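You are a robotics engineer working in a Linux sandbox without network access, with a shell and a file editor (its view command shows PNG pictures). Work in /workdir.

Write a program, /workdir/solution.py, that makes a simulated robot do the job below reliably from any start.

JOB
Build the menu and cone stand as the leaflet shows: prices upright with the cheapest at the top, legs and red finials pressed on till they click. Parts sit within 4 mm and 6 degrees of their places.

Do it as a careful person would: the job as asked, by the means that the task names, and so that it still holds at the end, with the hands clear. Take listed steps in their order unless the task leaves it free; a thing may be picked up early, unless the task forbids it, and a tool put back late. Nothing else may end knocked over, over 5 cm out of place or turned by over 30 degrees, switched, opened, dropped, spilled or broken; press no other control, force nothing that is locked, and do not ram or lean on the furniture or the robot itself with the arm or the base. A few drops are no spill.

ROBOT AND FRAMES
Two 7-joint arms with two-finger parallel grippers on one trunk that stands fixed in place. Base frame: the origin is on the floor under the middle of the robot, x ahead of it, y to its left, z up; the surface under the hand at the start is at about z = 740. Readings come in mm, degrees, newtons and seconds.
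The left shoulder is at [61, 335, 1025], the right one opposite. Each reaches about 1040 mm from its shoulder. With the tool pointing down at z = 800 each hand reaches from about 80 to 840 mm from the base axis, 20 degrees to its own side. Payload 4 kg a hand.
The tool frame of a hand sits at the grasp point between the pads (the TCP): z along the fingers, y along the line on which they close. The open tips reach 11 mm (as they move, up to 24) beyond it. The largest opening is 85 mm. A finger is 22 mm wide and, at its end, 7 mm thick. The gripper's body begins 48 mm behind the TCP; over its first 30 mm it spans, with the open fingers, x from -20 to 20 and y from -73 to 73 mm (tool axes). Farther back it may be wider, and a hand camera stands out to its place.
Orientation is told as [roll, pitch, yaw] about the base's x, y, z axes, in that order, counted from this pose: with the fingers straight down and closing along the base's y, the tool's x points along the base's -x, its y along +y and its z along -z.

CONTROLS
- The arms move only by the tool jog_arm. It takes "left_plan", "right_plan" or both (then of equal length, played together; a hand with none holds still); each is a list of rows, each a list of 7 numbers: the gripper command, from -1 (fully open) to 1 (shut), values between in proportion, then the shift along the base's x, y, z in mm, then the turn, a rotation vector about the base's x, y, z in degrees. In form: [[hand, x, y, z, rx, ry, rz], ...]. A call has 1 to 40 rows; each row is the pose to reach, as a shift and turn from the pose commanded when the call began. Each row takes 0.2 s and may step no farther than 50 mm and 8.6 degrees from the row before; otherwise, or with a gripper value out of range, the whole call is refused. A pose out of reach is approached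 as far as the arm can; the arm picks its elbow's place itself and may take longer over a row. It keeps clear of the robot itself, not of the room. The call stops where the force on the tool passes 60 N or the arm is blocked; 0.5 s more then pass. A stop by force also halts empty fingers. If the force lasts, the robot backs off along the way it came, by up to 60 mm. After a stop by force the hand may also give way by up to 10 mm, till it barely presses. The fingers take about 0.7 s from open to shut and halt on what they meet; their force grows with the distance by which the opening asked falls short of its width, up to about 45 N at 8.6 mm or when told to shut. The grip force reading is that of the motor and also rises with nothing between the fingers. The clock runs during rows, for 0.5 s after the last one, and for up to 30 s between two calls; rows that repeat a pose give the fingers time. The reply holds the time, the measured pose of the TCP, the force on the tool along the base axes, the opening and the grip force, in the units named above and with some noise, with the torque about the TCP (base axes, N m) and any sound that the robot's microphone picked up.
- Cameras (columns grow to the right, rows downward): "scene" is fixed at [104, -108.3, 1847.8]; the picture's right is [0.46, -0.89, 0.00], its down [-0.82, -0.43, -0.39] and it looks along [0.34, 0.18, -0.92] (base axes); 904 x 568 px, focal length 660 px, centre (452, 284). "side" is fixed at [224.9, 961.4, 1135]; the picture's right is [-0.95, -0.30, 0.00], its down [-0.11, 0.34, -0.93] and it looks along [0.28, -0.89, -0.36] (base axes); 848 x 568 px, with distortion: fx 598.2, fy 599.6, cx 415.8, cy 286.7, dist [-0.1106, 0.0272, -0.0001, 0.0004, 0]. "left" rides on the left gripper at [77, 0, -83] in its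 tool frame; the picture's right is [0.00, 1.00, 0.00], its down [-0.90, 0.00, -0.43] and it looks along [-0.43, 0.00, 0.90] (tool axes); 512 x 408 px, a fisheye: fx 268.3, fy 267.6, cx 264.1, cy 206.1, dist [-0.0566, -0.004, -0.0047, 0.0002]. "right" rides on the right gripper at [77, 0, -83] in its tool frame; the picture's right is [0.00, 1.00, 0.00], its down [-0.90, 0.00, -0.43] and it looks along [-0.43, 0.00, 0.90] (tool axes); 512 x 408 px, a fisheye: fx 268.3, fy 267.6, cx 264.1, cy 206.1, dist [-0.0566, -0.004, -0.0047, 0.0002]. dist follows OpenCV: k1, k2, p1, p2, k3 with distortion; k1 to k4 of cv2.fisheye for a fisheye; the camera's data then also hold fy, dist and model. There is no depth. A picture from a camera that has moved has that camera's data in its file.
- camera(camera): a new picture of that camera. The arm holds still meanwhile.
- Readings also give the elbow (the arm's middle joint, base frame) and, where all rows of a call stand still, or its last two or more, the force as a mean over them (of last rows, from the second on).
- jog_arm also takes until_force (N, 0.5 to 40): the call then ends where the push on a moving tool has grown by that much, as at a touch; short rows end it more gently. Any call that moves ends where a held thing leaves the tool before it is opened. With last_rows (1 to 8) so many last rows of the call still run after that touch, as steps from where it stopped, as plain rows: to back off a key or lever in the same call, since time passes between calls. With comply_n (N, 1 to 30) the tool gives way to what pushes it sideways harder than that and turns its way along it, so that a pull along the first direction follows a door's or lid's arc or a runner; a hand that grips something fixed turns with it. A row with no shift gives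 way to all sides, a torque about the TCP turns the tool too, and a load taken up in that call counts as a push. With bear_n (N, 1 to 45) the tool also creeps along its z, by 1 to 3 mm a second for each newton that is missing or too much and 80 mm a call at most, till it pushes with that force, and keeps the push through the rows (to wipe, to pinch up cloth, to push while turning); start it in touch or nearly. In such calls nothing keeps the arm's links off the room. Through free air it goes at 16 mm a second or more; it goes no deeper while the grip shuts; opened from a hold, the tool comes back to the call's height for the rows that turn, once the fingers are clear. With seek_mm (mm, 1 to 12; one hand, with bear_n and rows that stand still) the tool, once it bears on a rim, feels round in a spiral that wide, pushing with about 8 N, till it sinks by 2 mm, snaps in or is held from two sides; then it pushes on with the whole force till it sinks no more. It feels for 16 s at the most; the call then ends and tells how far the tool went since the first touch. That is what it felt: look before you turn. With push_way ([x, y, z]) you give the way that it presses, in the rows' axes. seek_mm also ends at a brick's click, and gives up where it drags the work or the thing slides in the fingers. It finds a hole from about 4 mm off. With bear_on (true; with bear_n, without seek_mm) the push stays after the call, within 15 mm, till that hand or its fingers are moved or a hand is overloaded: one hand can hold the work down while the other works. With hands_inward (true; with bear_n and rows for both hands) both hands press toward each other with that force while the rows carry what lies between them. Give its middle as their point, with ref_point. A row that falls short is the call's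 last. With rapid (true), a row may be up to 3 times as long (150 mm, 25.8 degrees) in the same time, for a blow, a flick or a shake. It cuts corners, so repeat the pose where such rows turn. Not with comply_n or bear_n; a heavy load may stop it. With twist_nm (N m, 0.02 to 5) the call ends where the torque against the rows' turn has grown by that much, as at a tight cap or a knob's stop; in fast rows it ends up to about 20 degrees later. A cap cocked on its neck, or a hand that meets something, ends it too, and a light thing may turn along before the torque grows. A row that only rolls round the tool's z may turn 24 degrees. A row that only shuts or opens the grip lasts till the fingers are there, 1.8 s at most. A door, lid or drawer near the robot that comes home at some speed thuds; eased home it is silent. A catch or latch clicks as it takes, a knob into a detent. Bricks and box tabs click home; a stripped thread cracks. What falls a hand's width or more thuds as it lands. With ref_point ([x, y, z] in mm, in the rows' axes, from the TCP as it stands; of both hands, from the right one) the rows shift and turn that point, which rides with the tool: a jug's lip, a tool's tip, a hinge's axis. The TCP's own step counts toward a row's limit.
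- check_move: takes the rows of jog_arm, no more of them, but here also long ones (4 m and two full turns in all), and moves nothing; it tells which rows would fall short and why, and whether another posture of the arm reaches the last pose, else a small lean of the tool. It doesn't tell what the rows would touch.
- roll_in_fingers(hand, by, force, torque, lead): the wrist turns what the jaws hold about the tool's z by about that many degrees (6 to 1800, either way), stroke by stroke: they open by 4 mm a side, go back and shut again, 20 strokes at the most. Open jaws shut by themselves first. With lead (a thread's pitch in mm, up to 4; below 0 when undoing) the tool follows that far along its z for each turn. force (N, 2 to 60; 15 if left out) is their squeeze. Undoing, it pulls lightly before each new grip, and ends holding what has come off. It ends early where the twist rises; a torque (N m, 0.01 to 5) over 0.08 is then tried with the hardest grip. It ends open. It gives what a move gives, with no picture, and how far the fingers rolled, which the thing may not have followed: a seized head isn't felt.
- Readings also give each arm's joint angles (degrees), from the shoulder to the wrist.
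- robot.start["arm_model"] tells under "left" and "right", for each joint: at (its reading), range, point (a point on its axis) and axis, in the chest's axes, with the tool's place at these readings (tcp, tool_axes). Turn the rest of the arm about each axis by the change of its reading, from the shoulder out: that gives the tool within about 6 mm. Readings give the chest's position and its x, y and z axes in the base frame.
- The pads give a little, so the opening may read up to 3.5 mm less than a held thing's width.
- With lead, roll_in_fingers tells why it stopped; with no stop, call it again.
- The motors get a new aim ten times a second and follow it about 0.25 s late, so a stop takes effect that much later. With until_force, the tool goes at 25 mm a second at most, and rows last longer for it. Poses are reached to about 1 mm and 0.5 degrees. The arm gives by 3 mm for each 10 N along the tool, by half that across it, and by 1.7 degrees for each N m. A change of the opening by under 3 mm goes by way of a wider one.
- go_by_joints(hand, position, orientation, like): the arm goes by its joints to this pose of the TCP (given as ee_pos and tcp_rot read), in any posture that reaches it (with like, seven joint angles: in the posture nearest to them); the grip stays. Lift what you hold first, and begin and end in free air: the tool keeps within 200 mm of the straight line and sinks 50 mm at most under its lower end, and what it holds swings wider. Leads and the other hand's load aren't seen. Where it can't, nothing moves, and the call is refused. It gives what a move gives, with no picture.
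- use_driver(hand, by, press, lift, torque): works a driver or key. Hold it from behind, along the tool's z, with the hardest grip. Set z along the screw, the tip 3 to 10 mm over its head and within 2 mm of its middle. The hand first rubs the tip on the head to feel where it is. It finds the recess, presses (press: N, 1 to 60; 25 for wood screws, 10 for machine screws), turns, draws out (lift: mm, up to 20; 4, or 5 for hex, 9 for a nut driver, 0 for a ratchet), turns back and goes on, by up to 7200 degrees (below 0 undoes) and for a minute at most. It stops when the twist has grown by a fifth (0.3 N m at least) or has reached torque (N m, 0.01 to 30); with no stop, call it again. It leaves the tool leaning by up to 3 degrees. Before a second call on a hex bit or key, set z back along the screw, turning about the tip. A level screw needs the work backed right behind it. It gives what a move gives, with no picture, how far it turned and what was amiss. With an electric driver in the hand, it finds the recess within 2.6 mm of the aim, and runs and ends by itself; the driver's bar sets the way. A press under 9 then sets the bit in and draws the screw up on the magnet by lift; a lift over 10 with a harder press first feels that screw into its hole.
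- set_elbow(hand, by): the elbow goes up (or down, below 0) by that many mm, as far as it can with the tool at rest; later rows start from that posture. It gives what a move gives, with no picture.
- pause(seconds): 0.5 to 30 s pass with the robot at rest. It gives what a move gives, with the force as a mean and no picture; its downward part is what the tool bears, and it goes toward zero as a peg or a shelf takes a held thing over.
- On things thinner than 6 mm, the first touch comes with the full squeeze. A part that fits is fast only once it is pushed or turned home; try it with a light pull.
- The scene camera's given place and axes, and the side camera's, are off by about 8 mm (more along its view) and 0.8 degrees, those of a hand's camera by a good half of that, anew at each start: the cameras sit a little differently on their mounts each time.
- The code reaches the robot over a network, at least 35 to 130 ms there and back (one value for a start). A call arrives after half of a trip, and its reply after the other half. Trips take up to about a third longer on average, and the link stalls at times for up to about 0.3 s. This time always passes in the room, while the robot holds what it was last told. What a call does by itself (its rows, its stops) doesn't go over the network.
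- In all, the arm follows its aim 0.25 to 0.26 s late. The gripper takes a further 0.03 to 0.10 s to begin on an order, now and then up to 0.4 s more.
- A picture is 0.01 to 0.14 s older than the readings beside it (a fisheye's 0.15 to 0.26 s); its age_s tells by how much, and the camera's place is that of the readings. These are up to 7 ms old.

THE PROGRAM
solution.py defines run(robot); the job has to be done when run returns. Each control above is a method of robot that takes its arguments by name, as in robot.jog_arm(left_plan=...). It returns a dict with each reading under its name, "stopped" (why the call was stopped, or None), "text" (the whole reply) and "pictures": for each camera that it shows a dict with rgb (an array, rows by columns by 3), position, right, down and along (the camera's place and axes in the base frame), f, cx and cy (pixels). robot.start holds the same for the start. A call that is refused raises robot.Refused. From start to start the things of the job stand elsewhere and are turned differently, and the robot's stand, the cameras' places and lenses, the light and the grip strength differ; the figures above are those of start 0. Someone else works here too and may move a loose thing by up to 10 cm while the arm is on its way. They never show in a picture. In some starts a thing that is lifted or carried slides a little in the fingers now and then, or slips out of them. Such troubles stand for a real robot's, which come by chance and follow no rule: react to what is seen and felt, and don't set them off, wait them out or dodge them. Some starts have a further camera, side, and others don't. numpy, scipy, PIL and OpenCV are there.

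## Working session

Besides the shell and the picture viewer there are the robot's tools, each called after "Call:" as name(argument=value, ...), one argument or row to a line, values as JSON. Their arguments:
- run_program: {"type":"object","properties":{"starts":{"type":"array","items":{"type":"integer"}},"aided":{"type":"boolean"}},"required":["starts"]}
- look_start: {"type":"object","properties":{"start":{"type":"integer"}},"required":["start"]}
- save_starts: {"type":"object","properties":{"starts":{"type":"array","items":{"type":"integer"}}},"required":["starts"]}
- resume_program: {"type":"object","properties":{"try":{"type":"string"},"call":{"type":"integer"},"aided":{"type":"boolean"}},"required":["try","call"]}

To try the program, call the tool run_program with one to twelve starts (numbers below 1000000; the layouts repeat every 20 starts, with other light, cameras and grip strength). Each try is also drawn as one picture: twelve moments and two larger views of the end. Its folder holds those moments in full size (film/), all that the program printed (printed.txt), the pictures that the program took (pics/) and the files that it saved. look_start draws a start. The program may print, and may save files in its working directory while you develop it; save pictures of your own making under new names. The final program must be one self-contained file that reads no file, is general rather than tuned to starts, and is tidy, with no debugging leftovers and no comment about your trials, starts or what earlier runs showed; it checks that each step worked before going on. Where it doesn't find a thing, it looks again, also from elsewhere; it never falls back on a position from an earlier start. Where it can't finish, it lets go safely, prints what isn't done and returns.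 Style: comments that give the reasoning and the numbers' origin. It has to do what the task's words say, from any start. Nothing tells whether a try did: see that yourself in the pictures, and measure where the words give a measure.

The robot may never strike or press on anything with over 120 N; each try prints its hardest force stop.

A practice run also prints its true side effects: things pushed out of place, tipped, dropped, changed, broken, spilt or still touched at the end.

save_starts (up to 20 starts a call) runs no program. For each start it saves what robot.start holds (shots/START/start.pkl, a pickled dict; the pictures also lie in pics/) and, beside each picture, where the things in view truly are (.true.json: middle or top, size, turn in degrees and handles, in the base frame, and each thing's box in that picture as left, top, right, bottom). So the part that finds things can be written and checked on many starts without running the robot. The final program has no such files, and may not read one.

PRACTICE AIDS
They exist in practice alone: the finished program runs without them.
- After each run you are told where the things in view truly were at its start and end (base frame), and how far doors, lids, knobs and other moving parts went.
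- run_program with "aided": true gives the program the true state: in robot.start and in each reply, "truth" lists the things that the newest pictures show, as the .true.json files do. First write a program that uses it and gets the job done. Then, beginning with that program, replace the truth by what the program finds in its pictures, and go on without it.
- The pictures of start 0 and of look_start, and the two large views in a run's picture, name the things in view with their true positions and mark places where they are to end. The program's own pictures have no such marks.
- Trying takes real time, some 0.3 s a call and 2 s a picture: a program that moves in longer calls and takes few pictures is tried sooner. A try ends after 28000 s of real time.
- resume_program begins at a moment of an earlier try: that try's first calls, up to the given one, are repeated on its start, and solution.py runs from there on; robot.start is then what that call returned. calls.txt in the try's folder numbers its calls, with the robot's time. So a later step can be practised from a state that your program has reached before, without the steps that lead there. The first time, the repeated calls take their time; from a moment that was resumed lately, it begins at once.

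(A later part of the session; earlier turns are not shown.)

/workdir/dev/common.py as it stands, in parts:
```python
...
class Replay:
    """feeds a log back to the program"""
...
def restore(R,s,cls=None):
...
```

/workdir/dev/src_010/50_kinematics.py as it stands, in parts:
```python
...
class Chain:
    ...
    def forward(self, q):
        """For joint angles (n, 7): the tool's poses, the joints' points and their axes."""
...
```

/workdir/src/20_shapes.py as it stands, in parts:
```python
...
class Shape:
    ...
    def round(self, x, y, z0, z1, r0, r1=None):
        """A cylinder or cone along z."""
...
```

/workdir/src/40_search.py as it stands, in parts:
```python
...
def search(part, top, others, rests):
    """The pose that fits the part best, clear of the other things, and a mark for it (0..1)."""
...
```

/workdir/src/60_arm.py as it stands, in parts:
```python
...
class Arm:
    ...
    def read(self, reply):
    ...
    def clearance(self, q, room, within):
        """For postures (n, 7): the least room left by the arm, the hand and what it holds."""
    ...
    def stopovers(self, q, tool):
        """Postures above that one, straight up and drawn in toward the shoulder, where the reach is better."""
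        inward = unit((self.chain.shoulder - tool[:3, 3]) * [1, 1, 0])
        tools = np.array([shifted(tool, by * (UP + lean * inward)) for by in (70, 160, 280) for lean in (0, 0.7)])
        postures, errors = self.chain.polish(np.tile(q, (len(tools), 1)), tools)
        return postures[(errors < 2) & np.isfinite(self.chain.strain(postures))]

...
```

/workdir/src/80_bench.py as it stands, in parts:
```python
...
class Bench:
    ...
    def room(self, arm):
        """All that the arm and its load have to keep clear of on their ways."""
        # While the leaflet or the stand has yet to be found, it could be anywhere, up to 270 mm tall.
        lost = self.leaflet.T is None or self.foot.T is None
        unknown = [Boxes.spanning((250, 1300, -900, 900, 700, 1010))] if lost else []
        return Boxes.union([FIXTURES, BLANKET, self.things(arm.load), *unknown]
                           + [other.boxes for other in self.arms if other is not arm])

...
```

Call:
run_program(
  starts=[101,102,105,107,108,110,111,113,114,116,117,119],
)

```text
start 101: the program ran to its end; ended at 967 s after 616 calls; force stops 0; side effects: none; picture: runs/011_start101/film.png
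truly, at the start (base frame, mm): menu stand foot middle [641.0, -187.0, 763.0], turned -91.0 degrees; grooved post middle [625.0, -480.0, 755.0], turned 90.0 degrees; grooved post middle [547.0, -527.0, 755.0], turned 90.0 degrees; white price slat middle [512.0, 193.0, 751.0], turned -97.0 degrees; yellow price slat middle [697.0, 205.0, 751.0], turned -85.0 degrees; orange price slat middle [436.0, 209.0, 751.0], turned -94.0 degrees; purple price slat middle [577.0, 272.0, 751.0], turned -86.0 degrees; brown price slat middle [370.0, 211.0, 751.0], turned 83.0 degrees; pink price slat middle [640.0, 188.0, 751.0], turned -88.0 degrees; top rail middle [513.0, 10.0, 768.0], turned -5.0 degrees; steel drip trough middle [487.0, -475.0, 748.0], turned -90.0 degrees; cone rail middle [787.0, -498.0, 747.0], turned 155.0 degrees; card cone middle [449.0, -75.0, 755.0], turned -90.0 degrees; card cone middle [449.0, -167.0, 755.0], turned -90.0 degrees; card cone middle [449.0, -259.0, 755.0], turned -90.0 degrees; red finial middle [426.0, -520.0, 752.0], turned -129.0 degrees
truly, at the end (base frame, mm): menu stand foot middle [641.0, -187.0, 763.0], turned -91.0 degrees; grooved post middle [695.0, -83.0, 864.0], turned -91.0 degrees; grooved post middle [692.0, -293.0, 864.0], turned 89.0 degrees; white price slat middle [693.0, -189.0, 937.0], turned -91.0 degrees; yellow price slat middle [693.0, -189.0, 915.0], turned -91.0 degrees; orange price slat middle [693.0, -189.0, 893.0], turned -91.0 degrees; purple price slat middle [693.0, -188.0, 871.0], turned -91.0 degrees; brown price slat middle [693.0, -187.0, 849.0], turned 89.0 degrees; pink price slat middle [693.0, -187.0, 827.0], turned -91.0 degrees; top rail middle [693.0, -187.0, 978.0], turned 89.0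 degrees; steel drip trough middle [601.0, -187.0, 781.0], turned 90.0 degrees; cone rail middle [599.0, -186.0, 832.0], turned -91.0 degrees; card cone middle [597.0, -187.0, 834.0], turned -16.0 degrees; card cone middle [596.0, -255.0, 834.0], turned -31.0 degrees; card cone middle [598.0, -118.0, 834.0], turned -165.0 degrees; red finial middle [692.0, -293.0, 979.0], turned 43.0 degrees
The stand is built.

start 102: the program ran to its end; ended at 1207 s after 735 calls; force stops 0; side effects: none; picture: runs/011_start102/film.png
truly, at the start (base frame, mm): menu stand foot middle [645.0, -74.0, 763.0], turned 87.0 degrees; grooved post middle [620.0, -403.0, 755.0], turned 92.0 degrees; grooved post middle [559.0, -391.0, 755.0], turned 85.0 degrees; white price slat middle [513.0, 257.0, 751.0], turned -90.0 degrees; yellow price slat middle [672.0, 292.0, 751.0], turned -87.0 degrees; orange price slat middle [439.0, 317.0, 751.0], turned 99.0 degrees; purple price slat middle [553.0, 298.0, 751.0], turned -95.0 degrees; brown price slat middle [483.0, 260.0, 751.0], turned -91.0 degrees; pink price slat middle [621.0, 267.0, 751.0], turned -88.0 degrees; top rail middle [559.0, 115.0, 768.0], turned -4.0 degrees; steel drip trough middle [473.0, -392.0, 748.0], turned -89.0 degrees; cone rail middle [786.0, -435.0, 747.0], turned 154.0 degrees; card cone middle [448.0, 25.0, 755.0], turned -90.0 degrees; card cone middle [449.0, -67.0, 755.0], turned -90.0 degrees; card cone middle [449.0, -159.0, 755.0], turned -90.0 degrees; red finial middle [409.0, -331.0, 752.0], turned 60.0 degrees
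truly, at the end (base frame, mm): menu stand foot middle [645.0, -74.0, 763.0], turned 87.0 degrees; grooved post middle [600.0, 34.0, 864.0], turned -94.0 degrees; grooved post middle [587.0, -175.0, 864.0], turned 87.0 degrees; white price slat middle [594.0, -71.0, 937.0], turned -93.0 degrees; yellow price slat middle [593.0, -72.0, 915.0], turned -93.0 degrees; orange price slat middle [593.0, -70.0, 893.0], turned 87.0 degrees; purple price slat middle [593.0, -72.0, 871.0], turned -93.0 degrees; brown price slat middle [593.0, -71.0, 849.0], turned -93.0 degrees; pink price slat middle [593.0, -70.0, 827.0], turned -93.0 degrees; top rail middle [593.0, -70.0, 978.0], turned 87.0 degrees; steel drip trough middle [687.0, -77.0, 778.0], turned 87.0 degrees; cone rail middle [687.0, -76.0, 832.0], turned -93.0 degrees; card cone middle [687.0, -77.0, 832.0], turned -19.0 degrees; card cone middle [683.0, -144.0, 831.0], turned 11.0 degrees; card cone middle [690.0, -7.0, 832.0], turned -132.0 degrees; red finial middle [587.0, -175.0, 979.0], turned -60.0 degrees
The stand is built.

start 105: the program ran to its end; ended at 928 s after 595 calls; force stops 0; side effects: none; picture: runs/011_start105/film.png
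truly, at the start (base frame, mm): menu stand foot middle [562.0, -102.0, 763.0], turned -87.0 degrees; grooved post middle [526.0, -424.0, 755.0], turned 96.0 degrees; grooved post middle [462.0, -380.0, 755.0], turned 90.0 degrees; white price slat middle [412.0, 259.0, 751.0], turned -94.0 degrees; yellow price slat middle [630.0, 282.0, 751.0], turned -105.0 degrees; orange price slat middle [323.0, 297.0, 751.0], turned -94.0 degrees; purple price slat middle [472.0, 300.0, 751.0], turned 97.0 degrees; brown price slat middle [374.0, 323.0, 751.0], turned 92.0 degrees; pink price slat middle [542.0, 300.0, 751.0], turned -78.0 degrees; top rail middle [436.0, 116.0, 768.0], turned -4.0 degrees; steel drip trough middle [396.0, -380.0, 748.0], turned -95.0 degrees; cone rail middle [670.0, -447.0, 747.0], turned 82.0 degrees; card cone middle [348.0, 25.0, 755.0], turned -90.0 degrees; card cone middle [349.0, -67.0, 755.0], turned -90.0 degrees; card cone middle [349.0, -159.0, 755.0], turned -90.0 degrees; red finial middle [325.0, -418.0, 752.0], turned -162.0 degrees
truly, at the end (base frame, mm): menu stand foot middle [562.0, -102.0, 763.0], turned -87.0 degrees; grooved post middle [609.0, 5.0, 864.0], turned -87.0 degrees; grooved post middle [618.0, -204.0, 864.0], turned 93.0 degrees; white price slat middle [614.0, -100.0, 937.0], turned -87.0 degrees; yellow price slat middle [614.0, -99.0, 915.0], turned -88.0 degrees; orange price slat middle [614.0, -100.0, 893.0], turned -88.0 degrees; purple price slat middle [614.0, -99.0, 871.0], turned 93.0 degrees; brown price slat middle [614.0, -99.0, 849.0], turned 92.0 degrees; pink price slat middle [614.0, -100.0, 827.0], turned -88.0 degrees; top rail middle [613.0, -98.0, 978.0], turned -87.0 degrees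; steel drip trough middle [520.0, -104.0, 778.0], turned 93.0 degrees; cone rail middle [520.0, -104.0, 832.0], turned -87.0 degrees; card cone middle [524.0, -173.0, 831.0], turned 17.0 degrees; card cone middle [517.0, -36.0, 831.0], turned -171.0 degrees; card cone middle [520.0, -105.0, 831.0], turned -27.0 degrees; red finial middle [609.0, 5.0, 979.0], turned 110.0 degrees
The stand is built.

start 107: the program ran to its end; ended at 1217 s after 731 calls; force stops 0; side effects: none; picture: runs/011_start107/film.png
truly, at the start (base frame, mm): menu stand foot middle [544.0, -154.0, 763.0], turned 5.0 degrees; grooved post middle [493.0, -427.0, 755.0], turned 91.0 degrees; grooved post middle [435.0, -426.0, 755.0], turned 94.0 degrees; white price slat middle [329.0, 244.0, 751.0], turned -82.0 degrees; yellow price slat middle [494.0, 307.0, 751.0], turned -72.0 degrees; orange price slat middle [277.0, 260.0, 751.0], turned -84.0 degrees; purple price slat middle [377.0, 292.0, 751.0], turned -87.0 degrees; brown price slat middle [226.0, 245.0, 751.0], turned 97.0 degrees; pink price slat middle [600.0, 253.0, 751.0], turned 87.0 degrees; top rail middle [507.0, 61.0, 768.0], turned 31.0 degrees; steel drip trough middle [344.0, -322.0, 748.0], turned -100.0 degrees; cone rail middle [654.0, -405.0, 747.0], turned -149.0 degrees; card cone middle [298.0, 25.0, 755.0], turned -90.0 degrees; card cone middle [298.0, -67.0, 755.0], turned -90.0 degrees; card cone middle [298.0, -159.0, 755.0], turned -90.0 degrees; red finial middle [269.0, -370.0, 752.0], turned 127.0 degrees
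truly, at the end (base frame, mm): menu stand foot middle [544.0, -154.0, 763.0], turned 5.0 degrees; grooved post middle [644.0, -93.0, 864.0], turned -175.0 degrees; grooved post middle [435.0, -111.0, 864.0], turned 5.0 degrees; white price slat middle [541.0, -102.0, 937.0], turned -175.0 degrees; yellow price slat middle [541.0, -102.0, 915.0], turned 5.0 degrees; orange price slat middle [541.0, -102.0, 893.0], turned -175.0 degrees; purple price slat middle [541.0, -102.0, 871.0], turned -175.0 degrees; brown price slat middle [541.0, -101.0, 849.0], turned 5.0 degrees; pink price slat middle [539.0, -102.0, 827.0], turned -175.0 degrees; top rail middle [541.0, -102.0, 978.0], turned -175.0 degrees; steel drip trough middle [548.0, -195.0, 778.0], turned 5.0 degrees; cone rail middle [548.0, -196.0, 832.0], turned -175.0 degrees; card cone middle [549.0, -195.0, 831.0], turned 49.0 degrees; card cone middle [479.0, -202.0, 832.0], turned -71.0 degrees; card cone middle [615.0, -189.0, 831.0], turned -70.0 degrees; red finial middle [435.0, -111.0, 979.0], turned 174.0 degrees
[394] SETBACK the finial does not go in
The stand is built.

start 108: the program ran to its end; ended at 983 s after 555 calls; force stops 0; side effects: none; picture: runs/011_start108/film.png
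truly, at the start (base frame, mm): menu stand foot middle [717.0, -23.0, 763.0], turned -14.0 degrees; grooved post middle [641.0, -318.0, 755.0], turned 89.0 degrees; grooved post middle [572.0, -279.0, 755.0], turned 93.0 degrees; white price slat middle [536.0, 388.0, 751.0], turned -82.0 degrees; yellow price slat middle [785.0, 292.0, 751.0], turned 88.0 degrees; orange price slat middle [420.0, 353.0, 751.0], turned -106.0 degrees; purple price slat middle [579.0, 360.0, 751.0], turned -89.0 degrees; brown price slat middle [481.0, 367.0, 751.0], turned -94.0 degrees; pink price slat middle [649.0, 354.0, 751.0], turned -86.0 degrees; top rail middle [608.0, 200.0, 768.0], turned -1.0 degrees; steel drip trough middle [464.0, -218.0, 748.0], turned 101.0 degrees; cone rail middle [795.0, -285.0, 747.0], turned -122.0 degrees; card cone middle [448.0, 125.0, 755.0], turned -90.0 degrees; card cone middle [448.0, 33.0, 755.0], turned -90.0 degrees; card cone middle [448.0, -59.0, 755.0], turned -90.0 degrees; red finial middle [391.0, -282.0, 752.0], turned -44.0 degrees
truly, at the end (base frame, mm): menu stand foot middle [717.0, -23.0, 763.0], turned -14.0 degrees; grooved post middle [627.0, 52.0, 864.0], turned -13.0 degrees; grooved post middle [831.0, 3.0, 864.0], turned 166.0 degrees; white price slat middle [536.0, 388.0, 751.0], turned -82.0 degrees; yellow price slat middle [785.0, 292.0, 751.0], turned 88.0 degrees; orange price slat middle [420.0, 353.0, 751.0], turned -106.0 degrees; purple price slat middle [579.0, 360.0, 751.0], turned -89.0 degrees; brown price slat middle [730.0, 28.0, 849.0], turned 166.0 degrees; pink price slat middle [730.0, 27.0, 827.0], turned 166.0 degrees; top rail middle [608.0, 200.0, 768.0], turned -1.0 degrees; steel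 drip trough middle [464.0, -218.0, 748.0], turned 101.0 degrees; cone rail middle [795.0, -285.0, 747.0], turned -122.0 degrees; card cone middle [448.0, 125.0, 755.0], turned -90.0 degrees; card cone middle [448.0, 33.0, 755.0], turned -90.0 degrees; card cone middle [448.0, -59.0, 755.0], turned -90.0 degrees; red finial middle [391.0, -282.0, 752.0], turned -44.0 degrees
[210] SETBACK the brown slat is not seen in its seat
[330] SETBACK the brown slat is nowhere to be seen
[434] SETBACK the brown slat is nowhere to be seen
Not done: brown slat, purple slat, orange slat, yellow slat, white slat, top rail, finial, finial, leg, leg, trough, cone rail, cone, cone, cone

start 110: the program ran to its end; ended at 1077 s after 645 calls; force stops 0; side effects: none; picture: runs/011_start110/film.png
truly, at the start (base frame, mm): menu stand foot middle [511.0, -15.0, 763.0], turned -92.0 degrees; grooved post middle [516.0, -323.0, 755.0], turned 88.0 degrees; grooved post middle [455.0, -347.0, 755.0], turned 89.0 degrees; white price slat middle [426.0, 322.0, 751.0], turned 101.0 degrees; yellow price slat middle [635.0, 310.0, 751.0], turned -75.0 degrees; orange price slat middle [377.0, 433.0, 751.0], turned -90.0 degrees; purple price slat middle [335.0, 339.0, 751.0], turned -87.0 degrees; brown price slat middle [402.0, 197.0, 751.0], turned 178.0 degrees; pink price slat middle [564.0, 252.0, 751.0], turned -87.0 degrees; top rail middle [652.0, -69.0, 768.0], turned -103.0 degrees; steel drip trough middle [390.0, -321.0, 748.0], turned -85.0 degrees; cone rail middle [632.0, -362.0, 747.0], turned -107.0 degrees; card cone middle [348.0, 75.0, 755.0], turned -90.0 degrees; card cone middle [348.0, -17.0, 755.0], turned -90.0 degrees; card cone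 middle [349.0, -109.0, 755.0], turned -90.0 degrees; red finial middle [289.0, -356.0, 752.0], turned 80.0 degrees
truly, at the end (base frame, mm): menu stand foot middle [511.0, -15.0, 763.0], turned -92.0 degrees; grooved post middle [566.0, 89.0, 864.0], turned -92.0 degrees; grooved post middle [560.0, -121.0, 864.0], turned 88.0 degrees; white price slat middle [564.0, -17.0, 937.0], turned -92.0 degrees; yellow price slat middle [564.0, -17.0, 915.0], turned -92.0 degrees; orange price slat middle [564.0, -18.0, 893.0], turned 88.0 degrees; purple price slat middle [562.0, -17.0, 871.0], turned -92.0 degrees; brown price slat middle [564.0, -16.0, 849.0], turned 88.0 degrees; pink price slat middle [564.0, -17.0, 827.0], turned -92.0 degrees; top rail middle [563.0, -16.0, 978.0], turned -92.0 degrees; steel drip trough middle [469.0, -14.0, 778.0], turned -92.0 degrees; cone rail middle [469.0, -13.0, 832.0], turned 88.0 degrees; card cone middle [468.0, -12.0, 832.0], turned -122.0 degrees; card cone middle [468.0, -82.0, 832.0], turned -24.0 degrees; card cone middle [471.0, 54.0, 831.0], turned -179.0 degrees; red finial middle [566.0, 89.0, 979.0], turned 58.0 degrees
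The stand is built.

start 111: the program ran to its end; ended at 1167 s after 707 calls; force stops 0; side effects: none; picture: runs/011_start111/film.png
truly, at the start (base frame, mm): menu stand foot middle [520.0, -75.0, 763.0], turned -90.0 degrees; grooved post middle [525.0, -365.0, 755.0], turned 89.0 degrees; grooved post middle [458.0, -370.0, 755.0], turned 85.0 degrees; white price slat middle [471.0, 315.0, 751.0], turned -77.0 degrees; yellow price slat middle [579.0, 305.0, 751.0], turned -87.0 degrees; orange price slat middle [329.0, 247.0, 751.0], turned -88.0 degrees; purple price slat middle [267.0, 232.0, 751.0], turned 88.0 degrees; brown price slat middle [397.0, 341.0, 751.0], turned -95.0 degrees; pink price slat middle [638.0, 271.0, 751.0], turned -101.0 degrees; top rail middle [418.0, 115.0, 768.0], turned -1.0 degrees; steel drip trough middle [387.0, -375.0, 748.0], turned -90.0 degrees; cone rail middle [720.0, -345.0, 747.0], turned 48.0 degrees; card cone middle [348.0, 25.0, 755.0], turned -90.0 degrees; card cone middle [349.0, -67.0, 755.0], turned -90.0 degrees; card cone middle [349.0, -159.0, 755.0], turned -90.0 degrees; red finial middle [305.0, -423.0, 752.0], turned -163.0 degrees
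truly, at the end (base frame, mm): menu stand foot middle [520.0, -75.0, 763.0], turned -90.0 degrees; grooved post middle [572.0, 30.0, 864.0], turned -89.0 degrees; grooved post middle [572.0, -180.0, 864.0], turned 90.0 degrees; white price slat middle [572.0, -75.0, 937.0], turned -90.0 degrees; yellow price slat middle [572.0, -76.0, 915.0], turned -90.0 degrees; orange price slat middle [572.0, -75.0, 893.0], turned -90.0 degrees; purple price slat middle [572.0, -74.0, 871.0], turned 90.0 degrees; brown price slat middle [572.0, -75.0, 849.0], turned -90.0 degrees; pink price slat middle [573.0, -76.0, 827.0], turned -90.0 degrees; top rail middle [572.0, -74.0, 978.0], turned -90.0 degrees; steel drip trough middle [478.0, -75.0, 778.0], turned -90.0 degrees; cone rail middle [478.0, -74.0, 832.0], turned 90.0 degrees; card cone middle [477.0, -74.0, 831.0], turned -145.0 degrees; card cone middle [476.0, -141.0, 832.0], turned -65.0 degrees; card cone middle [478.0, -5.0, 831.0], turned 179.0 degrees; red finial middle [572.0, 30.0, 979.0], turned 100.0 degrees
[94] SETBACK the post is not where it was
The stand is built.

start 113: the program ran to its end; ended at 982 s after 641 calls; force stops 0; side effects: none; picture: runs/011_start113/film.png
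truly, at the start (base frame, mm): menu stand foot middle [634.0, -170.0, 763.0], turned -92.0 degrees; grooved post middle [639.0, -475.0, 755.0], turned 96.0 degrees; grooved post middle [551.0, -499.0, 755.0], turned 90.0 degrees; white price slat middle [525.0, 156.0, 751.0], turned -92.0 degrees; yellow price slat middle [726.0, 222.0, 751.0], turned -97.0 degrees; orange price slat middle [479.0, 294.0, 751.0], turned -85.0 degrees; purple price slat middle [574.0, 298.0, 751.0], turned 93.0 degrees; brown price slat middle [413.0, 257.0, 751.0], turned -93.0 degrees; pink price slat middle [640.0, 181.0, 751.0], turned 71.0 degrees; top rail middle [559.0, 18.0, 768.0], turned 0.0 degrees; steel drip trough middle [487.0, -475.0, 748.0], turned -90.0 degrees; cone rail middle [864.0, -399.0, 747.0], turned -138.0 degrees; card cone middle [449.0, -75.0, 755.0], turned -90.0 degrees; card cone middle [449.0, -167.0, 755.0], turned -90.0 degrees; card cone middle [449.0, -259.0, 755.0], turned -90.0 degrees; red finial middle [396.0, -450.0, 752.0], turned -83.0 degrees
truly, at the end (base frame, mm): menu stand foot middle [634.0, -170.0, 763.0], turned -92.0 degrees; grooved post middle [689.0, -66.0, 864.0], turned -92.0 degrees; grooved post middle [682.0, -276.0, 864.0], turned 88.0 degrees; white price slat middle [685.0, -171.0, 937.0], turned -92.0 degrees; yellow price slat middle [686.0, -171.0, 915.0], turned -92.0 degrees; orange price slat middle [685.0, -171.0, 893.0], turned -92.0 degrees; purple price slat middle [686.0, -171.0, 871.0], turned 88.0 degrees; brown price slat middle [686.0, -171.0, 849.0], turned -92.0 degrees; pink price slat middle [686.0, -170.0, 827.0], turned 88.0 degrees; top rail middle [685.0, -172.0, 978.0], turned 88.0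 degrees; steel drip trough middle [592.0, -169.0, 778.0], turned 88.0 degrees; cone rail middle [592.0, -169.0, 832.0], turned -92.0 degrees; card cone middle [591.0, -170.0, 832.0], turned -17.0 degrees; card cone middle [594.0, -101.0, 831.0], turned -160.0 degrees; card cone middle [591.0, -238.0, 832.0], turned -17.0 degrees; red finial middle [682.0, -276.0, 979.0], turned 117.0 degrees
[66] SETBACK the post is not where it was
The stand is built.

start 114: the program ran to its end; ended at 1209 s after 769 calls; force stops 0; side effects: none; picture: runs/011_start114/film.png
truly, at the start (base frame, mm): menu stand foot middle [538.0, 0.0, 763.0], turned -99.0 degrees; grooved post middle [582.0, -305.0, 755.0], turned 83.0 degrees; grooved post middle [461.0, -299.0, 755.0], turned 89.0 degrees; white price slat middle [441.0, 410.0, 751.0], turned -93.0 degrees; yellow price slat middle [630.0, 381.0, 751.0], turned -111.0 degrees; orange price slat middle [313.0, 363.0, 751.0], turned -96.0 degrees; purple price slat middle [479.0, 360.0, 751.0], turned -89.0 degrees; brown price slat middle [397.0, 374.0, 751.0], turned -92.0 degrees; pink price slat middle [546.0, 396.0, 751.0], turned -84.0 degrees; top rail middle [527.0, 228.0, 768.0], turned 2.0 degrees; steel drip trough middle [379.0, -334.0, 748.0], turned -97.0 degrees; cone rail middle [723.0, -296.0, 747.0], turned -102.0 degrees; card cone middle [348.0, 125.0, 755.0], turned -90.0 degrees; card cone middle [348.0, 33.0, 755.0], turned -90.0 degrees; card cone middle [348.0, -59.0, 755.0], turned -90.0 degrees; red finial middle [276.0, -323.0, 752.0], turned -34.0 degrees
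truly, at the end (base frame, mm): menu stand foot middle [538.0, 0.0, 763.0], turned -99.0 degrees; grooved post middle [606.0, 95.0, 864.0], turned -99.0 degrees; grooved post middle [572.0, -112.0, 864.0], turned 81.0 degrees; white price slat middle [590.0, -8.0, 937.0], turned 81.0 degrees; yellow price slat middle [589.0, -8.0, 915.0], turned 81.0 degrees; orange price slat middle [590.0, -7.0, 893.0], turned -99.0 degrees; purple price slat middle [589.0, -9.0, 871.0], turned 81.0 degrees; brown price slat middle [589.0, -9.0, 849.0], turned -99.0 degrees; pink price slat middle [589.0, -8.0, 827.0], turned 80.0 degrees; top rail middle [589.0, -8.0, 978.0], turned 81.0 degrees; steel drip trough middle [497.0, 7.0, 778.0], turned -99.0 degrees; cone rail middle [496.0, 7.0, 832.0], turned -99.0 degrees; card cone middle [496.0, 7.0, 831.0], turned -70.0 degrees; card cone middle [507.0, 74.0, 831.0], turned -174.0 degrees; card cone middle [485.0, -61.0, 831.0], turned -11.0 degrees; red finial middle [606.0, 95.0, 979.0], turned -5.0 degrees
The stand is built.

start 116: the program ran to its end; ended at 581 s after 368 calls; force stops 0; side effects: ms header is still touched; picture: runs/011_start116/film.png
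truly, at the start (base frame, mm): menu stand foot middle [672.0, -118.0, 763.0], turned -83.0 degrees; grooved post middle [750.0, -446.0, 755.0], turned 92.0 degrees; grooved post middle [645.0, -460.0, 755.0], turned 113.0 degrees; white price slat middle [573.0, 197.0, 751.0], turned -91.0 degrees; yellow price slat middle [760.0, 321.0, 751.0], turned -105.0 degrees; orange price slat middle [470.0, 258.0, 751.0], turned -106.0 degrees; purple price slat middle [629.0, 186.0, 751.0], turned 103.0 degrees; brown price slat middle [533.0, 233.0, 751.0], turned -88.0 degrees; pink price slat middle [677.0, 210.0, 751.0], turned -90.0 degrees; top rail middle [650.0, 60.0, 768.0], turned 0.0 degrees; steel drip trough middle [509.0, -403.0, 748.0], turned -91.0 degrees; cone rail middle [836.0, -406.0, 747.0], turned -93.0 degrees; card cone middle [498.0, -25.0, 755.0], turned -90.0 degrees; card cone middle [499.0, -117.0, 755.0], turned -90.0 degrees; card cone middle [499.0, -209.0, 755.0], turned -90.0 degrees; red finial middle [439.0, -528.0, 752.0], turned -130.0 degrees
truly, at the end (base frame, mm): menu stand foot middle [672.0, -118.0, 763.0], turned -83.0 degrees; grooved post middle [737.0, -215.0, 864.0], turned 98.0 degrees; grooved post middle [710.0, -7.0, 864.0], turned -83.0 degrees; white price slat middle [724.0, -111.0, 937.0], turned -83.0 degrees; yellow price slat middle [724.0, -112.0, 915.0], turned 97.0 degrees; orange price slat middle [725.0, -111.0, 893.0], turned -83.0 degrees; purple price slat middle [724.0, -111.0, 871.0], turned 98.0 degrees; brown price slat middle [725.0, -111.0, 849.0], turned -83.0 degrees; pink price slat middle [724.0, -110.0, 827.0], turned -83.0 degrees; top rail middle [650.0, 60.0, 856.0], turned 0.0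 degrees; steel drip trough middle [509.0, -403.0, 748.0], turned -91.0 degrees; cone rail middle [836.0, -406.0, 747.0], turned -93.0 degrees; card cone middle [498.0, -25.0, 755.0], turned -90.0 degrees; card cone middle [499.0, -117.0, 755.0], turned -90.0 degrees; card cone middle [499.0, -209.0, 755.0], turned -90.0 degrees; red finial middle [439.0, -528.0, 752.0], turned -130.0 degrees
[202] SETBACK the brown slat is not seen in its seat
[368] SETBACK the left arm finds no way
[368] SETBACK the left arm finds no way
[368] SETBACK the left arm finds no way
[368] SETBACK the left arm finds no way
[368] SETBACK the left arm finds no way
[368] SETBACK the left arm finds no way
[368] SETBACK the left arm finds no way
[368] SETBACK the left arm finds no way
Not done: top rail, finial, finial, leg, leg, trough, cone rail, cone, cone, cone, parking the hands

start 117: the program ran to its end; ended at 1086 s after 711 calls; force stops 0; side effects: none; picture: runs/011_start117/film.png
truly, at the start (base frame, mm): menu stand foot middle [512.0, -23.0, 763.0], turned -91.0 degrees; grooved post middle [508.0, -331.0, 755.0], turned 81.0 degrees; grooved post middle [396.0, -315.0, 755.0], turned 90.0 degrees; white price slat middle [364.0, 345.0, 751.0], turned -97.0 degrees; yellow price slat middle [557.0, 323.0, 751.0], turned 72.0 degrees; orange price slat middle [263.0, 297.0, 751.0], turned 93.0 degrees; purple price slat middle [434.0, 360.0, 751.0], turned -95.0 degrees; brown price slat middle [305.0, 402.0, 751.0], turned -91.0 degrees; pink price slat middle [489.0, 337.0, 751.0], turned -88.0 degrees; top rail middle [436.0, 166.0, 768.0], turned -7.0 degrees; steel drip trough middle [328.0, -245.0, 748.0], turned -83.0 degrees; cone rail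 middle [703.0, -291.0, 747.0], turned 19.0 degrees; card cone middle [298.0, 75.0, 755.0], turned -90.0 degrees; card cone middle [298.0, -17.0, 755.0], turned -90.0 degrees; card cone middle [298.0, -109.0, 755.0], turned -90.0 degrees; red finial middle [245.0, -329.0, 752.0], turned -142.0 degrees
truly, at the end (base frame, mm): menu stand foot middle [512.0, -23.0, 763.0], turned -91.0 degrees; grooved post middle [566.0, 81.0, 864.0], turned -91.0 degrees; grooved post middle [563.0, -129.0, 864.0], turned 89.0 degrees; white price slat middle [564.0, -24.0, 937.0], turned -91.0 degrees; yellow price slat middle [565.0, -24.0, 915.0], turned 89.0 degrees; orange price slat middle [564.0, -24.0, 893.0], turned 89.0 degrees; purple price slat middle [565.0, -24.0, 871.0], turned 89.0 degrees; brown price slat middle [564.0, -23.0, 849.0], turned -91.0 degrees; pink price slat middle [565.0, -24.0, 827.0], turned 89.0 degrees; top rail middle [563.0, -24.0, 978.0], turned 89.0 degrees; steel drip trough middle [471.0, -22.0, 778.0], turned -91.0 degrees; cone rail middle [470.0, -22.0, 832.0], turned 89.0 degrees; card cone middle [469.0, -22.0, 831.0], turned -121.0 degrees; card cone middle [469.0, -91.0, 832.0], turned 14.0 degrees; card cone middle [471.0, 47.0, 832.0], turned 164.0 degrees; red finial middle [566.0, 81.0, 979.0], turned -151.0 degrees
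[132] SETBACK the pink slat is not where it was
The stand is built.

start 119: the program ran to its end; ended at 1172 s after 714 calls; force stops 0; side effects: none; picture: runs/011_start119/film.png
truly, at the start (base frame, mm): menu stand foot middle [686.0, -174.0, 763.0], turned -167.0 degrees; grooved post middle [642.0, -454.0, 755.0], turned 94.0 degrees; grooved post middle [531.0, -419.0, 755.0], turned 80.0 degrees; white price slat middle [462.0, 226.0, 751.0], turned -81.0 degrees; yellow price slat middle [673.0, 222.0, 751.0], turned -103.0 degrees; orange price slat middle [341.0, 236.0, 751.0], turned 81.0 degrees; purple price slat middle [524.0, 212.0, 751.0], turned -89.0 degrees; brown price slat middle [402.0, 191.0, 751.0], turned 82.0 degrees; pink price slat middle [579.0, 253.0, 751.0], turned -88.0 degrees; top rail middle [567.0, 70.0, 768.0], turned 3.0 degrees; steel drip trough middle [442.0, -381.0, 748.0], turned -89.0 degrees; cone rail middle [809.0, -424.0, 747.0], turned 29.0 degrees; card cone middle [398.0, -25.0, 755.0], turned -90.0 degrees; card cone middle [399.0, -117.0, 755.0], turned -90.0 degrees; card cone middle [399.0, -209.0, 755.0], turned -90.0 degrees; red finial middle [453.0, -519.0, 752.0], turned 47.0 degrees
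truly, at the end (base frame, mm): menu stand foot middle [686.0, -173.0, 763.0], turned -167.0 degrees; grooved post middle [800.0, -200.0, 864.0], turned -167.0 degrees; grooved post middle [595.0, -248.0, 864.0], turned 13.0 degrees; white price slat middle [697.0, -224.0, 937.0], turned -167.0 degrees; yellow price slat middle [697.0, -224.0, 915.0], turned -167.0 degrees; orange price slat middle [698.0, -223.0, 893.0], turned 13.0 degrees; purple price slat middle [698.0, -224.0, 871.0], turned -167.0 degrees; brown price slat middle [698.0, -223.0, 849.0], turned 13.0 degrees; pink price slat middle [698.0, -223.0, 827.0], turned -167.0 degrees; top rail middle [696.0, -224.0, 978.0], turned 13.0 degrees; steel drip trough middle [677.0, -134.0, 778.0], turned 13.0 degrees; cone rail middle [676.0, -133.0, 832.0], turned 13.0 degrees; card cone middle [676.0, -133.0, 831.0], turned -92.0 degrees; card cone middle [610.0, -148.0, 831.0], turned -93.0 degrees; card cone middle [742.0, -117.0, 831.0], turned -36.0 degrees; red finial middle [595.0, -248.0, 979.0], turned -157.0 degrees
The stand is built.
```

```bash
cd /workdir; cp -r src dev/src_011; tail -n 20 /tmp/a.txt /tmp/b.txt | cut -c1-170; cat > dev/n.sh <<'EOF'
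#!/bin/bash
# n.sh run from to
awk -v a=$2 -v b=$3 '{n=substr($1,2)+0} n>=a&&n<=b' runs/$1/notes.txt | grep -v "${4:-in True\| check \|  try\|hold unsure\| install [0-9.]*$\| slid \[[-0-9. ]*\] [01] }" | uniq -f1 | cut -c1-140 | sed 's/array//g; s/  */ /g'
EOF
dev/n.sh 011_start108 180 440 "zzz" | head -30; echo; dev/n.sh 011_start116 180 370 "  try"| tail -n 32 | head -14; grep -h "check" runs/011_*/notes.txt | wc -l;  grep -c "slipped" runs/011_*/notes.txt | cut -d: -f2 | tr '\n' ' '
```

```text
==> /tmp/a.txt <==
start0 3 False 176 no hand can bring the  to its place|no hand can bring the  to its place|no hand can bring the  to its place|no hand can bring the  to its place|no hand

==> /tmp/b.txt <==
start2 0 True 75  drag 52.9|[23. 39.]|(4, 4)| drag 50.0|[ -0. -45.]|(4, 4)| drag 50.0|[ 0. 45.]|(4, 4)| drag 50.0|[ -0. -45.]|(4, 4)| drag 49.8|[ -0. -45.]|(4, 4)| drag 4
start2 3 True 17  drag 49.4|[ 23. -39.]|(4, 4)| install 0.4
start2 5 True 1398  drag 48.5|[-23. -39.]|(4, 3)| drag 50.1|[ 0. 45.]|(4, 1)| drag 50.1|[ -0. -45.]|(4, 3)| drag 50.1|[ 0. 45.]|(4, 1)| drag 50.1|[ -0. -45.]|(4, 3)| drag
start2 6 True 4  install 0.0
start2 7 True 24  relay 6.0| install 0.0
[180] check [-0.4 0.1 0.7 1. 0.1 -0.2] 0.72 0.88 0.8
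[180] == brown slat install 0.2
[197] hold unsure 0.36 0.45
[197] slid [ 0.2 0.5 -0. 1. ] 0 0.36 0.45
[200] hold unsure 0.33 0.42
[200] slid [ 0.3 0.4 -0. 1. ] 0 0.33 0.42
[206] in True al 0.4 h -0.2 -0.2 stand ['0.49', '0.47', '0.00'] [-0. -0.1 -0. ]
[210] check [-0.9 -0.6 -0. 0.1 -0. 0.3] 0.23 0.22 0.93
[210] SETBACK the brown slat is not seen in its seat
[244] try 1.0 [729.3 25.9 846.1] [ 0. -0.3 1. ] f0.16 s0.50 n227 v0.1 m4
[244] try 0.8 [850.6 223.8 784.5] [ 0.1 -0.2 -1. ] f0.18 s0.29 n486 v0.2 m-5
[244] try 0.8 [856.5 219.5 786.4] [ 0. -0.3 0.9] f0.13 s0.42 n255 v0.0 m0
[244] try 0.8 [856.5 219.5 786.4] [-0. 0.3 0.9] f0.13 s0.42 n255 v0.0 m1
[244] look for brown slat 260 [862.7 217.4 778.9] None
[260] try 0.8 [709.8 38.4 844.5] [ 0.1 0.4 -0.9] f0.12 s0.23 n597 v-0.5 m-0
[260] try 1.0 [715.4 32.4 848.9] [-0. -0. 1.] f0.25 s0.41 n662 v0.3 m10
[260] try 0.8 [709. 34. 849.] [-0. -0. 1.] f0.19 s0.42 n597 v0.5 m17
[260] look for brown slat 260 [748.7 22.1 853.8] None
[330] try 0.8 [703.9 34.9 847.3] [ 0. -0. -1.] f0.12 s0.34 n526 v1.1 m-6
[330] try 1.0 [716. 32.2 848.9] [-0. -0. 1.] f0.18 s0.34 n654 v0.6 m-5
[330] try 0.8 [704. 34.8 847.5] [0. 0. 1.] f0.14 s0.33 n493 v0.7 m-4
[330] try 1.0 [716. 32.2 848.9] [0. 0. 1.] f0.18 s0.34 n654 v0.4 m-4
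[330] try 0.8 [704. 34.8 847.5] [-0. -0. 1.] f0.14 s0.33 n493 v0.4 m-2
[330] look for brown slat 750 [699. 36. 854.] None
[330] SETBACK the brown slat is nowhere to be seen
[365] try 0.8 [852.5 221.9 774.3] [0.4 0.2 0.9] f0.09 s0.24 n266 v0.4 m-9
[365] try 0.8 [867.4 223. 775.5] [ 0.3 -0.1 0.9] f0.16 s0.24 n242 v0.2 m-5
[365] look for brown slat 260 [855.8 141.9 771.5] None
[382] try 0.8 [600.9 -34.9 769.3] [ 0.9 -0.3 0.4] f0.03 s0.10 n210 v-0.1 m-0
[382] look for brown slat 260 [695.4 20. 845.6] None

[198] in True al 0.9 h 0.2 0.2 stand ['0.63', '0.65', '0.00'] [ 0.3 -0.3 0.1]
[202] check [-0.5 -0.7 0. 0.1 -0.1 0.5] 0.2 0.27 0.86
[202] SETBACK the brown slat is not seen in its seat
[235] look for brown slat 260 [ 724.2 -121.8 854.1] (([ 724.2, -111.3, 849.4]), ([0. , 0.1, 1. ]))
[235] text 0.43
[235] == purple slat install 1.9
[263] in True al 0.8 h 0.0 0.0 stand ['0.66', '0.65', '0.00'] [ 0. 0. -0.]
[267] check [ 0.3 0.4 -0. -0.1 0. -0. ] 0.7 0.73 0.85
[267] == orange slat install 1.3
[290] in True al 0.3 h -0.2 -0.2 stand ['0.65', '0.77', '0.00'] [ 0. -0. 0.]
[294] check [ 0.7 0.4 -0. -0.2 0.1 0.1] 0.77 0.88 0.72
[294] == yellow slat install 1.4
[320] in True al 0.4 h -0.4 -0.4 stand ['0.54', '0.00', '0.72'] [-0. -0. -0.1]
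[324] check [-0.4 -0.1 0.4 0.5 0.3 -0.2] 0.6 0.83 0.92
154
0 2 0 0 0 0 1 0 3 0 1 1 
```

```bash
cd /workdir; pkill -f t_fall2; python3 - <<'EOF'
import glob,re,collections,numpy as np
D=collections.defaultdict(list)
for f in glob.glob('runs/01[01]_*/notes.txt'):
    name=None
    for l in open(f):
        m=re.search(r'== (.*?) (install|relay|left|right|hand|drag)',l)
        if m:name=m[1]
        m=re.search(r'check \[.*\] (\S+) (\S+) (\S+)',l)
        if m:D[name].append(tuple(map(float,m.groups())))
for k,v in D.items():
    v=np.array(v);print(k,len(v),'f',np.sort(v[:,0])[:3],np.median(v[:,0]).round(2),'s',np.sort(v[:,1])[:3],np.median(v[:,1]).round(2),'a',np.sort(v[:,2])[:3],np.median(v[:,2]).round(2))
EOF
cat dev/pics.py | head -12; python3 dev/pics.py 011_start108 3 1 210 214 218 222 226 232
```

```text
post 39 f [0.25 0.34 0.36] 0.46 s [0.66 0.67 0.68] 0.79 a [0.34 0.36 0.4 ] 0.74
pink slat 20 f [0.15 0.2  0.21] 0.58 s [0.8  0.81 0.83] 0.86 a [0.5  0.57 0.59] 0.68
brown slat 19 f [0.2  0.23 0.24] 0.33 s [0.22 0.27 0.3 ] 0.4 a [0.35 0.81 0.82] 0.83
purple slat 18 f [0.19 0.33 0.58] 0.7 s [0.27 0.48 0.69] 0.76 a [0.   0.53 0.79] 0.87
orange slat 23 f [0.07 0.11 0.11] 0.61 s [0.2  0.32 0.46] 0.83 a [0. 0. 0.] 0.9
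yellow slat 18 f [0.14 0.33 0.37] 0.6 s [0.6  0.79 0.8 ] 0.87 a [0.49 0.82 0.89] 0.95
white slat 23 f [0.06 0.07 0.08] 0.9 s [0.23 0.25 0.26] 0.92 a [0.   0.   0.01] 0.82
top rail 17 f [0.03 0.15 0.38] 0.51 s [0.33 0.48 0.53] 0.63 a [0.62 0.71 0.77] 0.88
trough 17 f [0.37 0.82 0.91] 0.94 s [0.66 0.9  0.9 ] 0.93 a [0.56 0.56 0.61] 0.78
cone rail 18 f [0.66 0.7  0.71] 0.82 s [0.82 0.83 0.86] 0.89 a [0.52 0.56 0.56] 0.65
cone 41 f [0.46 0.52 0.58] 0.71 s [0.64 0.65 0.65] 0.81 a [0.17 0.22 0.26] 0.48
import pickle,sys,numpy as np,cv2
# pics.py run cols scale calls...
log=pickle.load(open(f'/workdir/runs/{sys.argv[1]}/log.pkl','rb'));c=int(sys.argv[2]);s=float(sys.argv[3]);ims=[]
for a in sys.argv[4:]:
    lo,_,hi=a.partition('-')
    for i in range(int(lo),int(hi or lo)+1):
        for cam,p in log[i][2]['pictures'].items():
            im=p['rgb'] if 'rgb' in p else cv2.imdecode(p['jpg'],1)
            if cam in('left','right'): im=im[::-1,::-1]
            im=cv2.resize(im,None,fx=s,fy=s,interpolation=cv2.INTER_CUBIC if s>1 else cv2.INTER_AREA)
            cv2.putText(im,f'{i} {cam}',(4,14),0,.5,(255,255,0));ims.append(im)
h=max(i.shape[0] for i in ims);w=max(i.shape[1] for i in ims)
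```

```bash
cd /workdir; python3 dev/pics.py 011_start108 3 0.9 200-235 | tail -1; python3 -c "
import cv2;print(cv2.imread('/workdir/dev/t.png').shape)"
```

```text
(1101, 1383, 3)
```

View /workdir/dev/t.png

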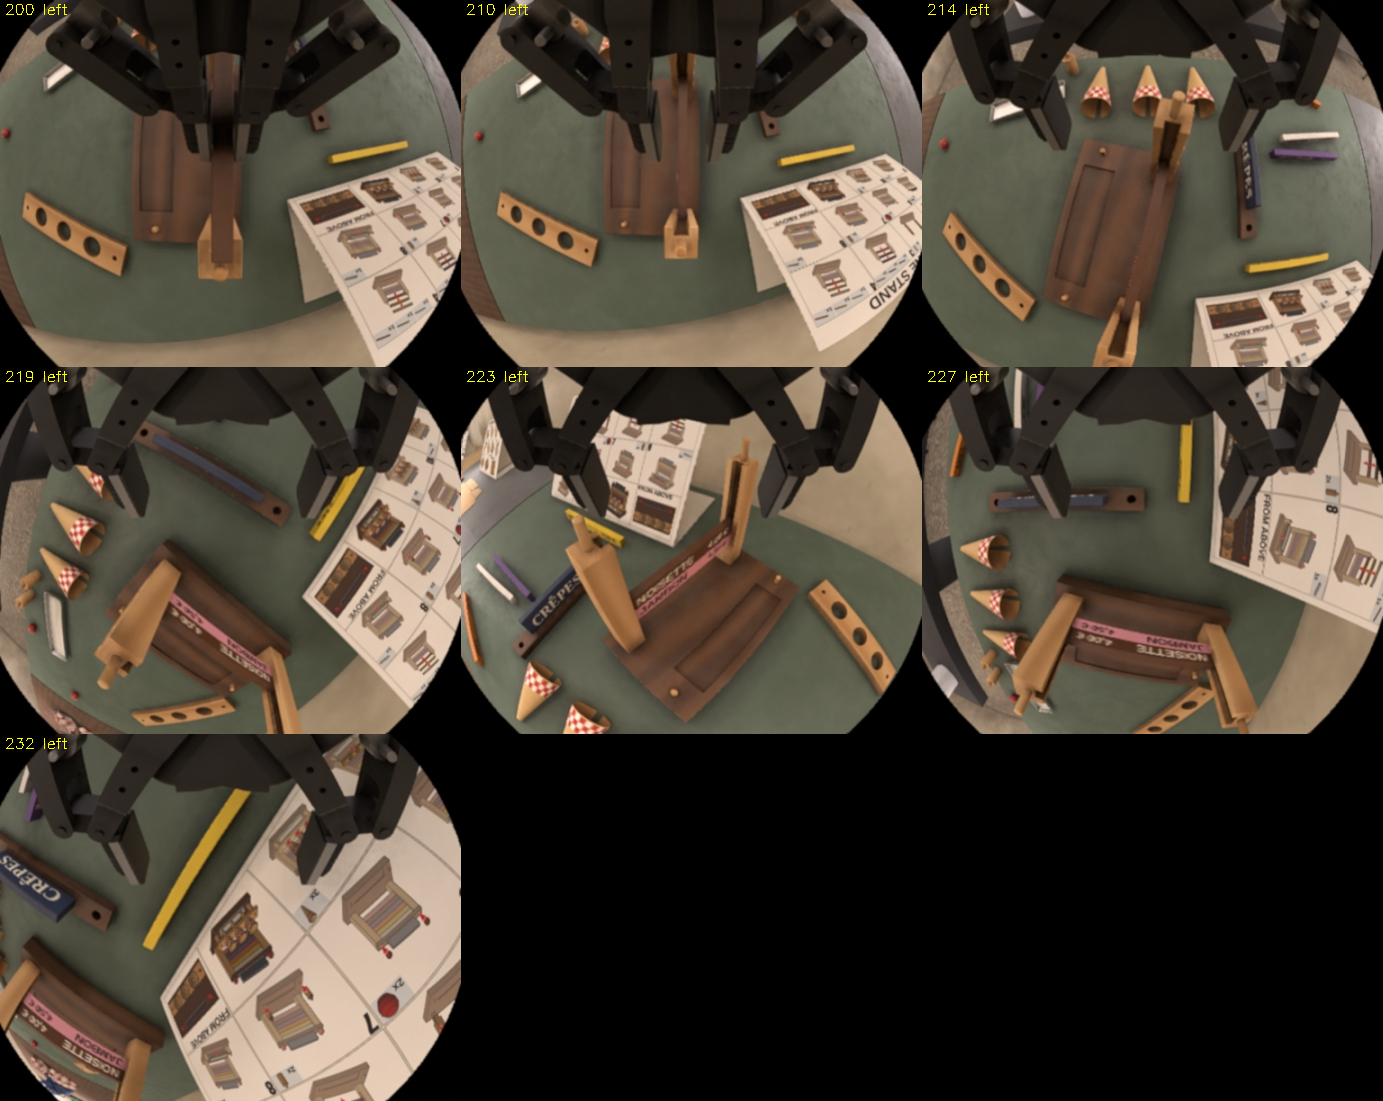

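```bash
cd /workdir; export OMP_NUM_THREADS=1 OPENBLAS_NUM_THREADS=1; dev/n.sh 011_start116 340 370 "  try" | head; cat > /tmp/d.py <<'EOF'
exec(open('/workdir/dev/common.py').read())
run='011_start116';R=Replay(run);snaps=pickle.load(open(f'/workdir/runs/{run}/snaps.pkl','rb'))
print([(i,n) for i,(n,k,r) in enumerate(R.log) if i>358])
b,arm=restore(R,snaps[-1],Builder);room=b.room(arm)
print(arm.q,arm.T,arm.clearance(arm.q[None],room,32))
for p in b.parts: 
    if p is not arm.load and arm.clearance(arm.q[None],p.boxes,50)[0]<50: print(p.name,arm.clearance(arm.q[None],p.boxes,50))
st=arm.stopovers(arm.q,arm.T);print(arm.clearance(st,room,32),arm.chain.forward(st)[0][:,:3,3])
for q in st: print(arm.clearance(np.linspace(arm.q,q,9),room,32).round())
EOF
python3 /tmp/d.py; grep -A4 "== trough" runs/011_start101/notes.txt | cut -c1-140; grep -h -A5 "== trough" runs/011_*/notes.txt | grep " in \|slid" | cut -c1-60
```

```text
[350] in True al 0.3 h -0.3 -0.3 stand ['0.53', '0.00', '0.82'] [-0.1 -0.1 -0. ]
[354] check [ 0.5 0.1 -0.4 -0.1 -0.2 -0.1] 0.91 0.9 0.88
[354] == top rail install 0.6
[368] SETBACK the left arm finds no way
[(359, 'camera'), (360, 'jog_arm'), (361, 'pause'), (362, 'camera'), (363, 'jog_arm'), (364, 'jog_arm'), (365, 'jog_arm'), (366, 'jog_arm'), (367, 'pause'), (368, 'camera')]
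[ 49.3  39.8  16.9 107.9 -73.5 -18.6  39.1] [[  0.67   0.     0.74 636.1 ]
 [  0.    -1.     0.    59.7 ]
 [  0.74   0.    -0.67 881.2 ]
 [  0.     0.     0.     1.  ]] [32.]
post [36.85]
[467] == trough install 0.0
[491] in True al 0.4 h 4.1 4.1  stand ['0.34'] [1.8 0.1 0.4]
[495] check [-0.6  0.4  3.3  0.2 -0.5 -0. ] 0.94 0.93 0.78
[496] == cone rail install 0.2
[522] in True al 0.3 h 12.5 5.4  stand ['0.59', '0.00', '0.00'] [ 0.   0.1 -0.2]
[491] in True al 0.4 h 4.1 4.1  stand ['0.34'] [1.8 0.1 0.4]
[522] in True al 0.3 h 12.5 5.4  stand ['0.59', '0.00', '0.0
[528] in True al 0.3 h -0.0 -0.0  stand ['0.27'] [ 2.5 -0.2 
[558] in True al 0.5 h -0.3 -0.3  stand ['0.59', '0.00', '0.
[467] in True al 0.4 h -0.2 -0.2  stand ['0.56'] [ 0.3 -0.2 
[497] in True al 0.3 h -0.6 -0.6  stand ['0.63', '0.00', '0.
[579] in True al 1.2 h 0.4 0.4  stand ['0.47'] [-0.1  0.1  0
[610] in True al 0.5 h -0.3 -0.3  stand ['0.64', '0.00', '0.
[493] in True al 0.5 h -0.1 -0.1  stand ['0.56'] [ 1.  -0.2 
[521] in True al 0.3 h -0.4 -0.4  stand ['0.63', '0.00', '0.
[553] in True al 0.4 h -0.3 -0.3  stand ['0.44'] [-0.1 -0.1 
[585] in True al 1.3 h -0.4 -0.4  stand ['0.63', '0.00', '0.
[517] in True al 0.7 h -0.0 -0.0  stand ['0.35'] [ 0.5 -0.4 
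[546] in True al 0.3 h 0.0 0.0  stand ['0.69', '0.00', '0.00
[637] in True al 0.4 h -0.1 -0.1  stand ['0.49'] [-2.6  0.4 
[675] in True al 1.1 h 12.3 -0.7  stand ['0.75', '0.00', '0.
[576] in True al 0.4 h -0.4 -0.4  stand ['0.59'] [ 0.5  0.1 
[610] in True al 0.7 h -0.3 -0.3  stand ['0.63', '0.00', '0.
[492] in True al 0.3 h -0.4 -0.4  stand ['0.57'] [ 0.3 -1.3 
[521] in True al 0.1 h -0.1 -0.1  stand ['0.54', '0.00', '0.Traceback (most recent call last):
  File "/tmp/d.py", line 8, in <module>
    st=arm.stopovers(arm.q,arm.T);print(arm.clearance(st,room,32),arm.chain.forward(st)[0][:,:3,3])
                                        ~~~~~~~~~~~~~^^^^^^^^^^^^
  File "/workdir/src/60_arm.py", line 181, in clearance
    return room.clearance(balls.reshape(-1, 4), within).reshape(len(q), -1).min(1)
           ~~~~~~~~~~~~~~^^^^^^^^^^^^^^^^^^^^^^^^^^^^^^
  File "/workdir/src/10_geometry.py", line 147, in clearance
    low = np.minimum.accumulate(points - radii[:, None])[counts - 1]
          ~~~~~~~~~~~~~~~~~~~~~~~~~~~~~~~~~~~~~~~~~~~~~~^^^^^^^^^^^^
IndexError: index -1 is out of bounds for axis 0 with size 0
```

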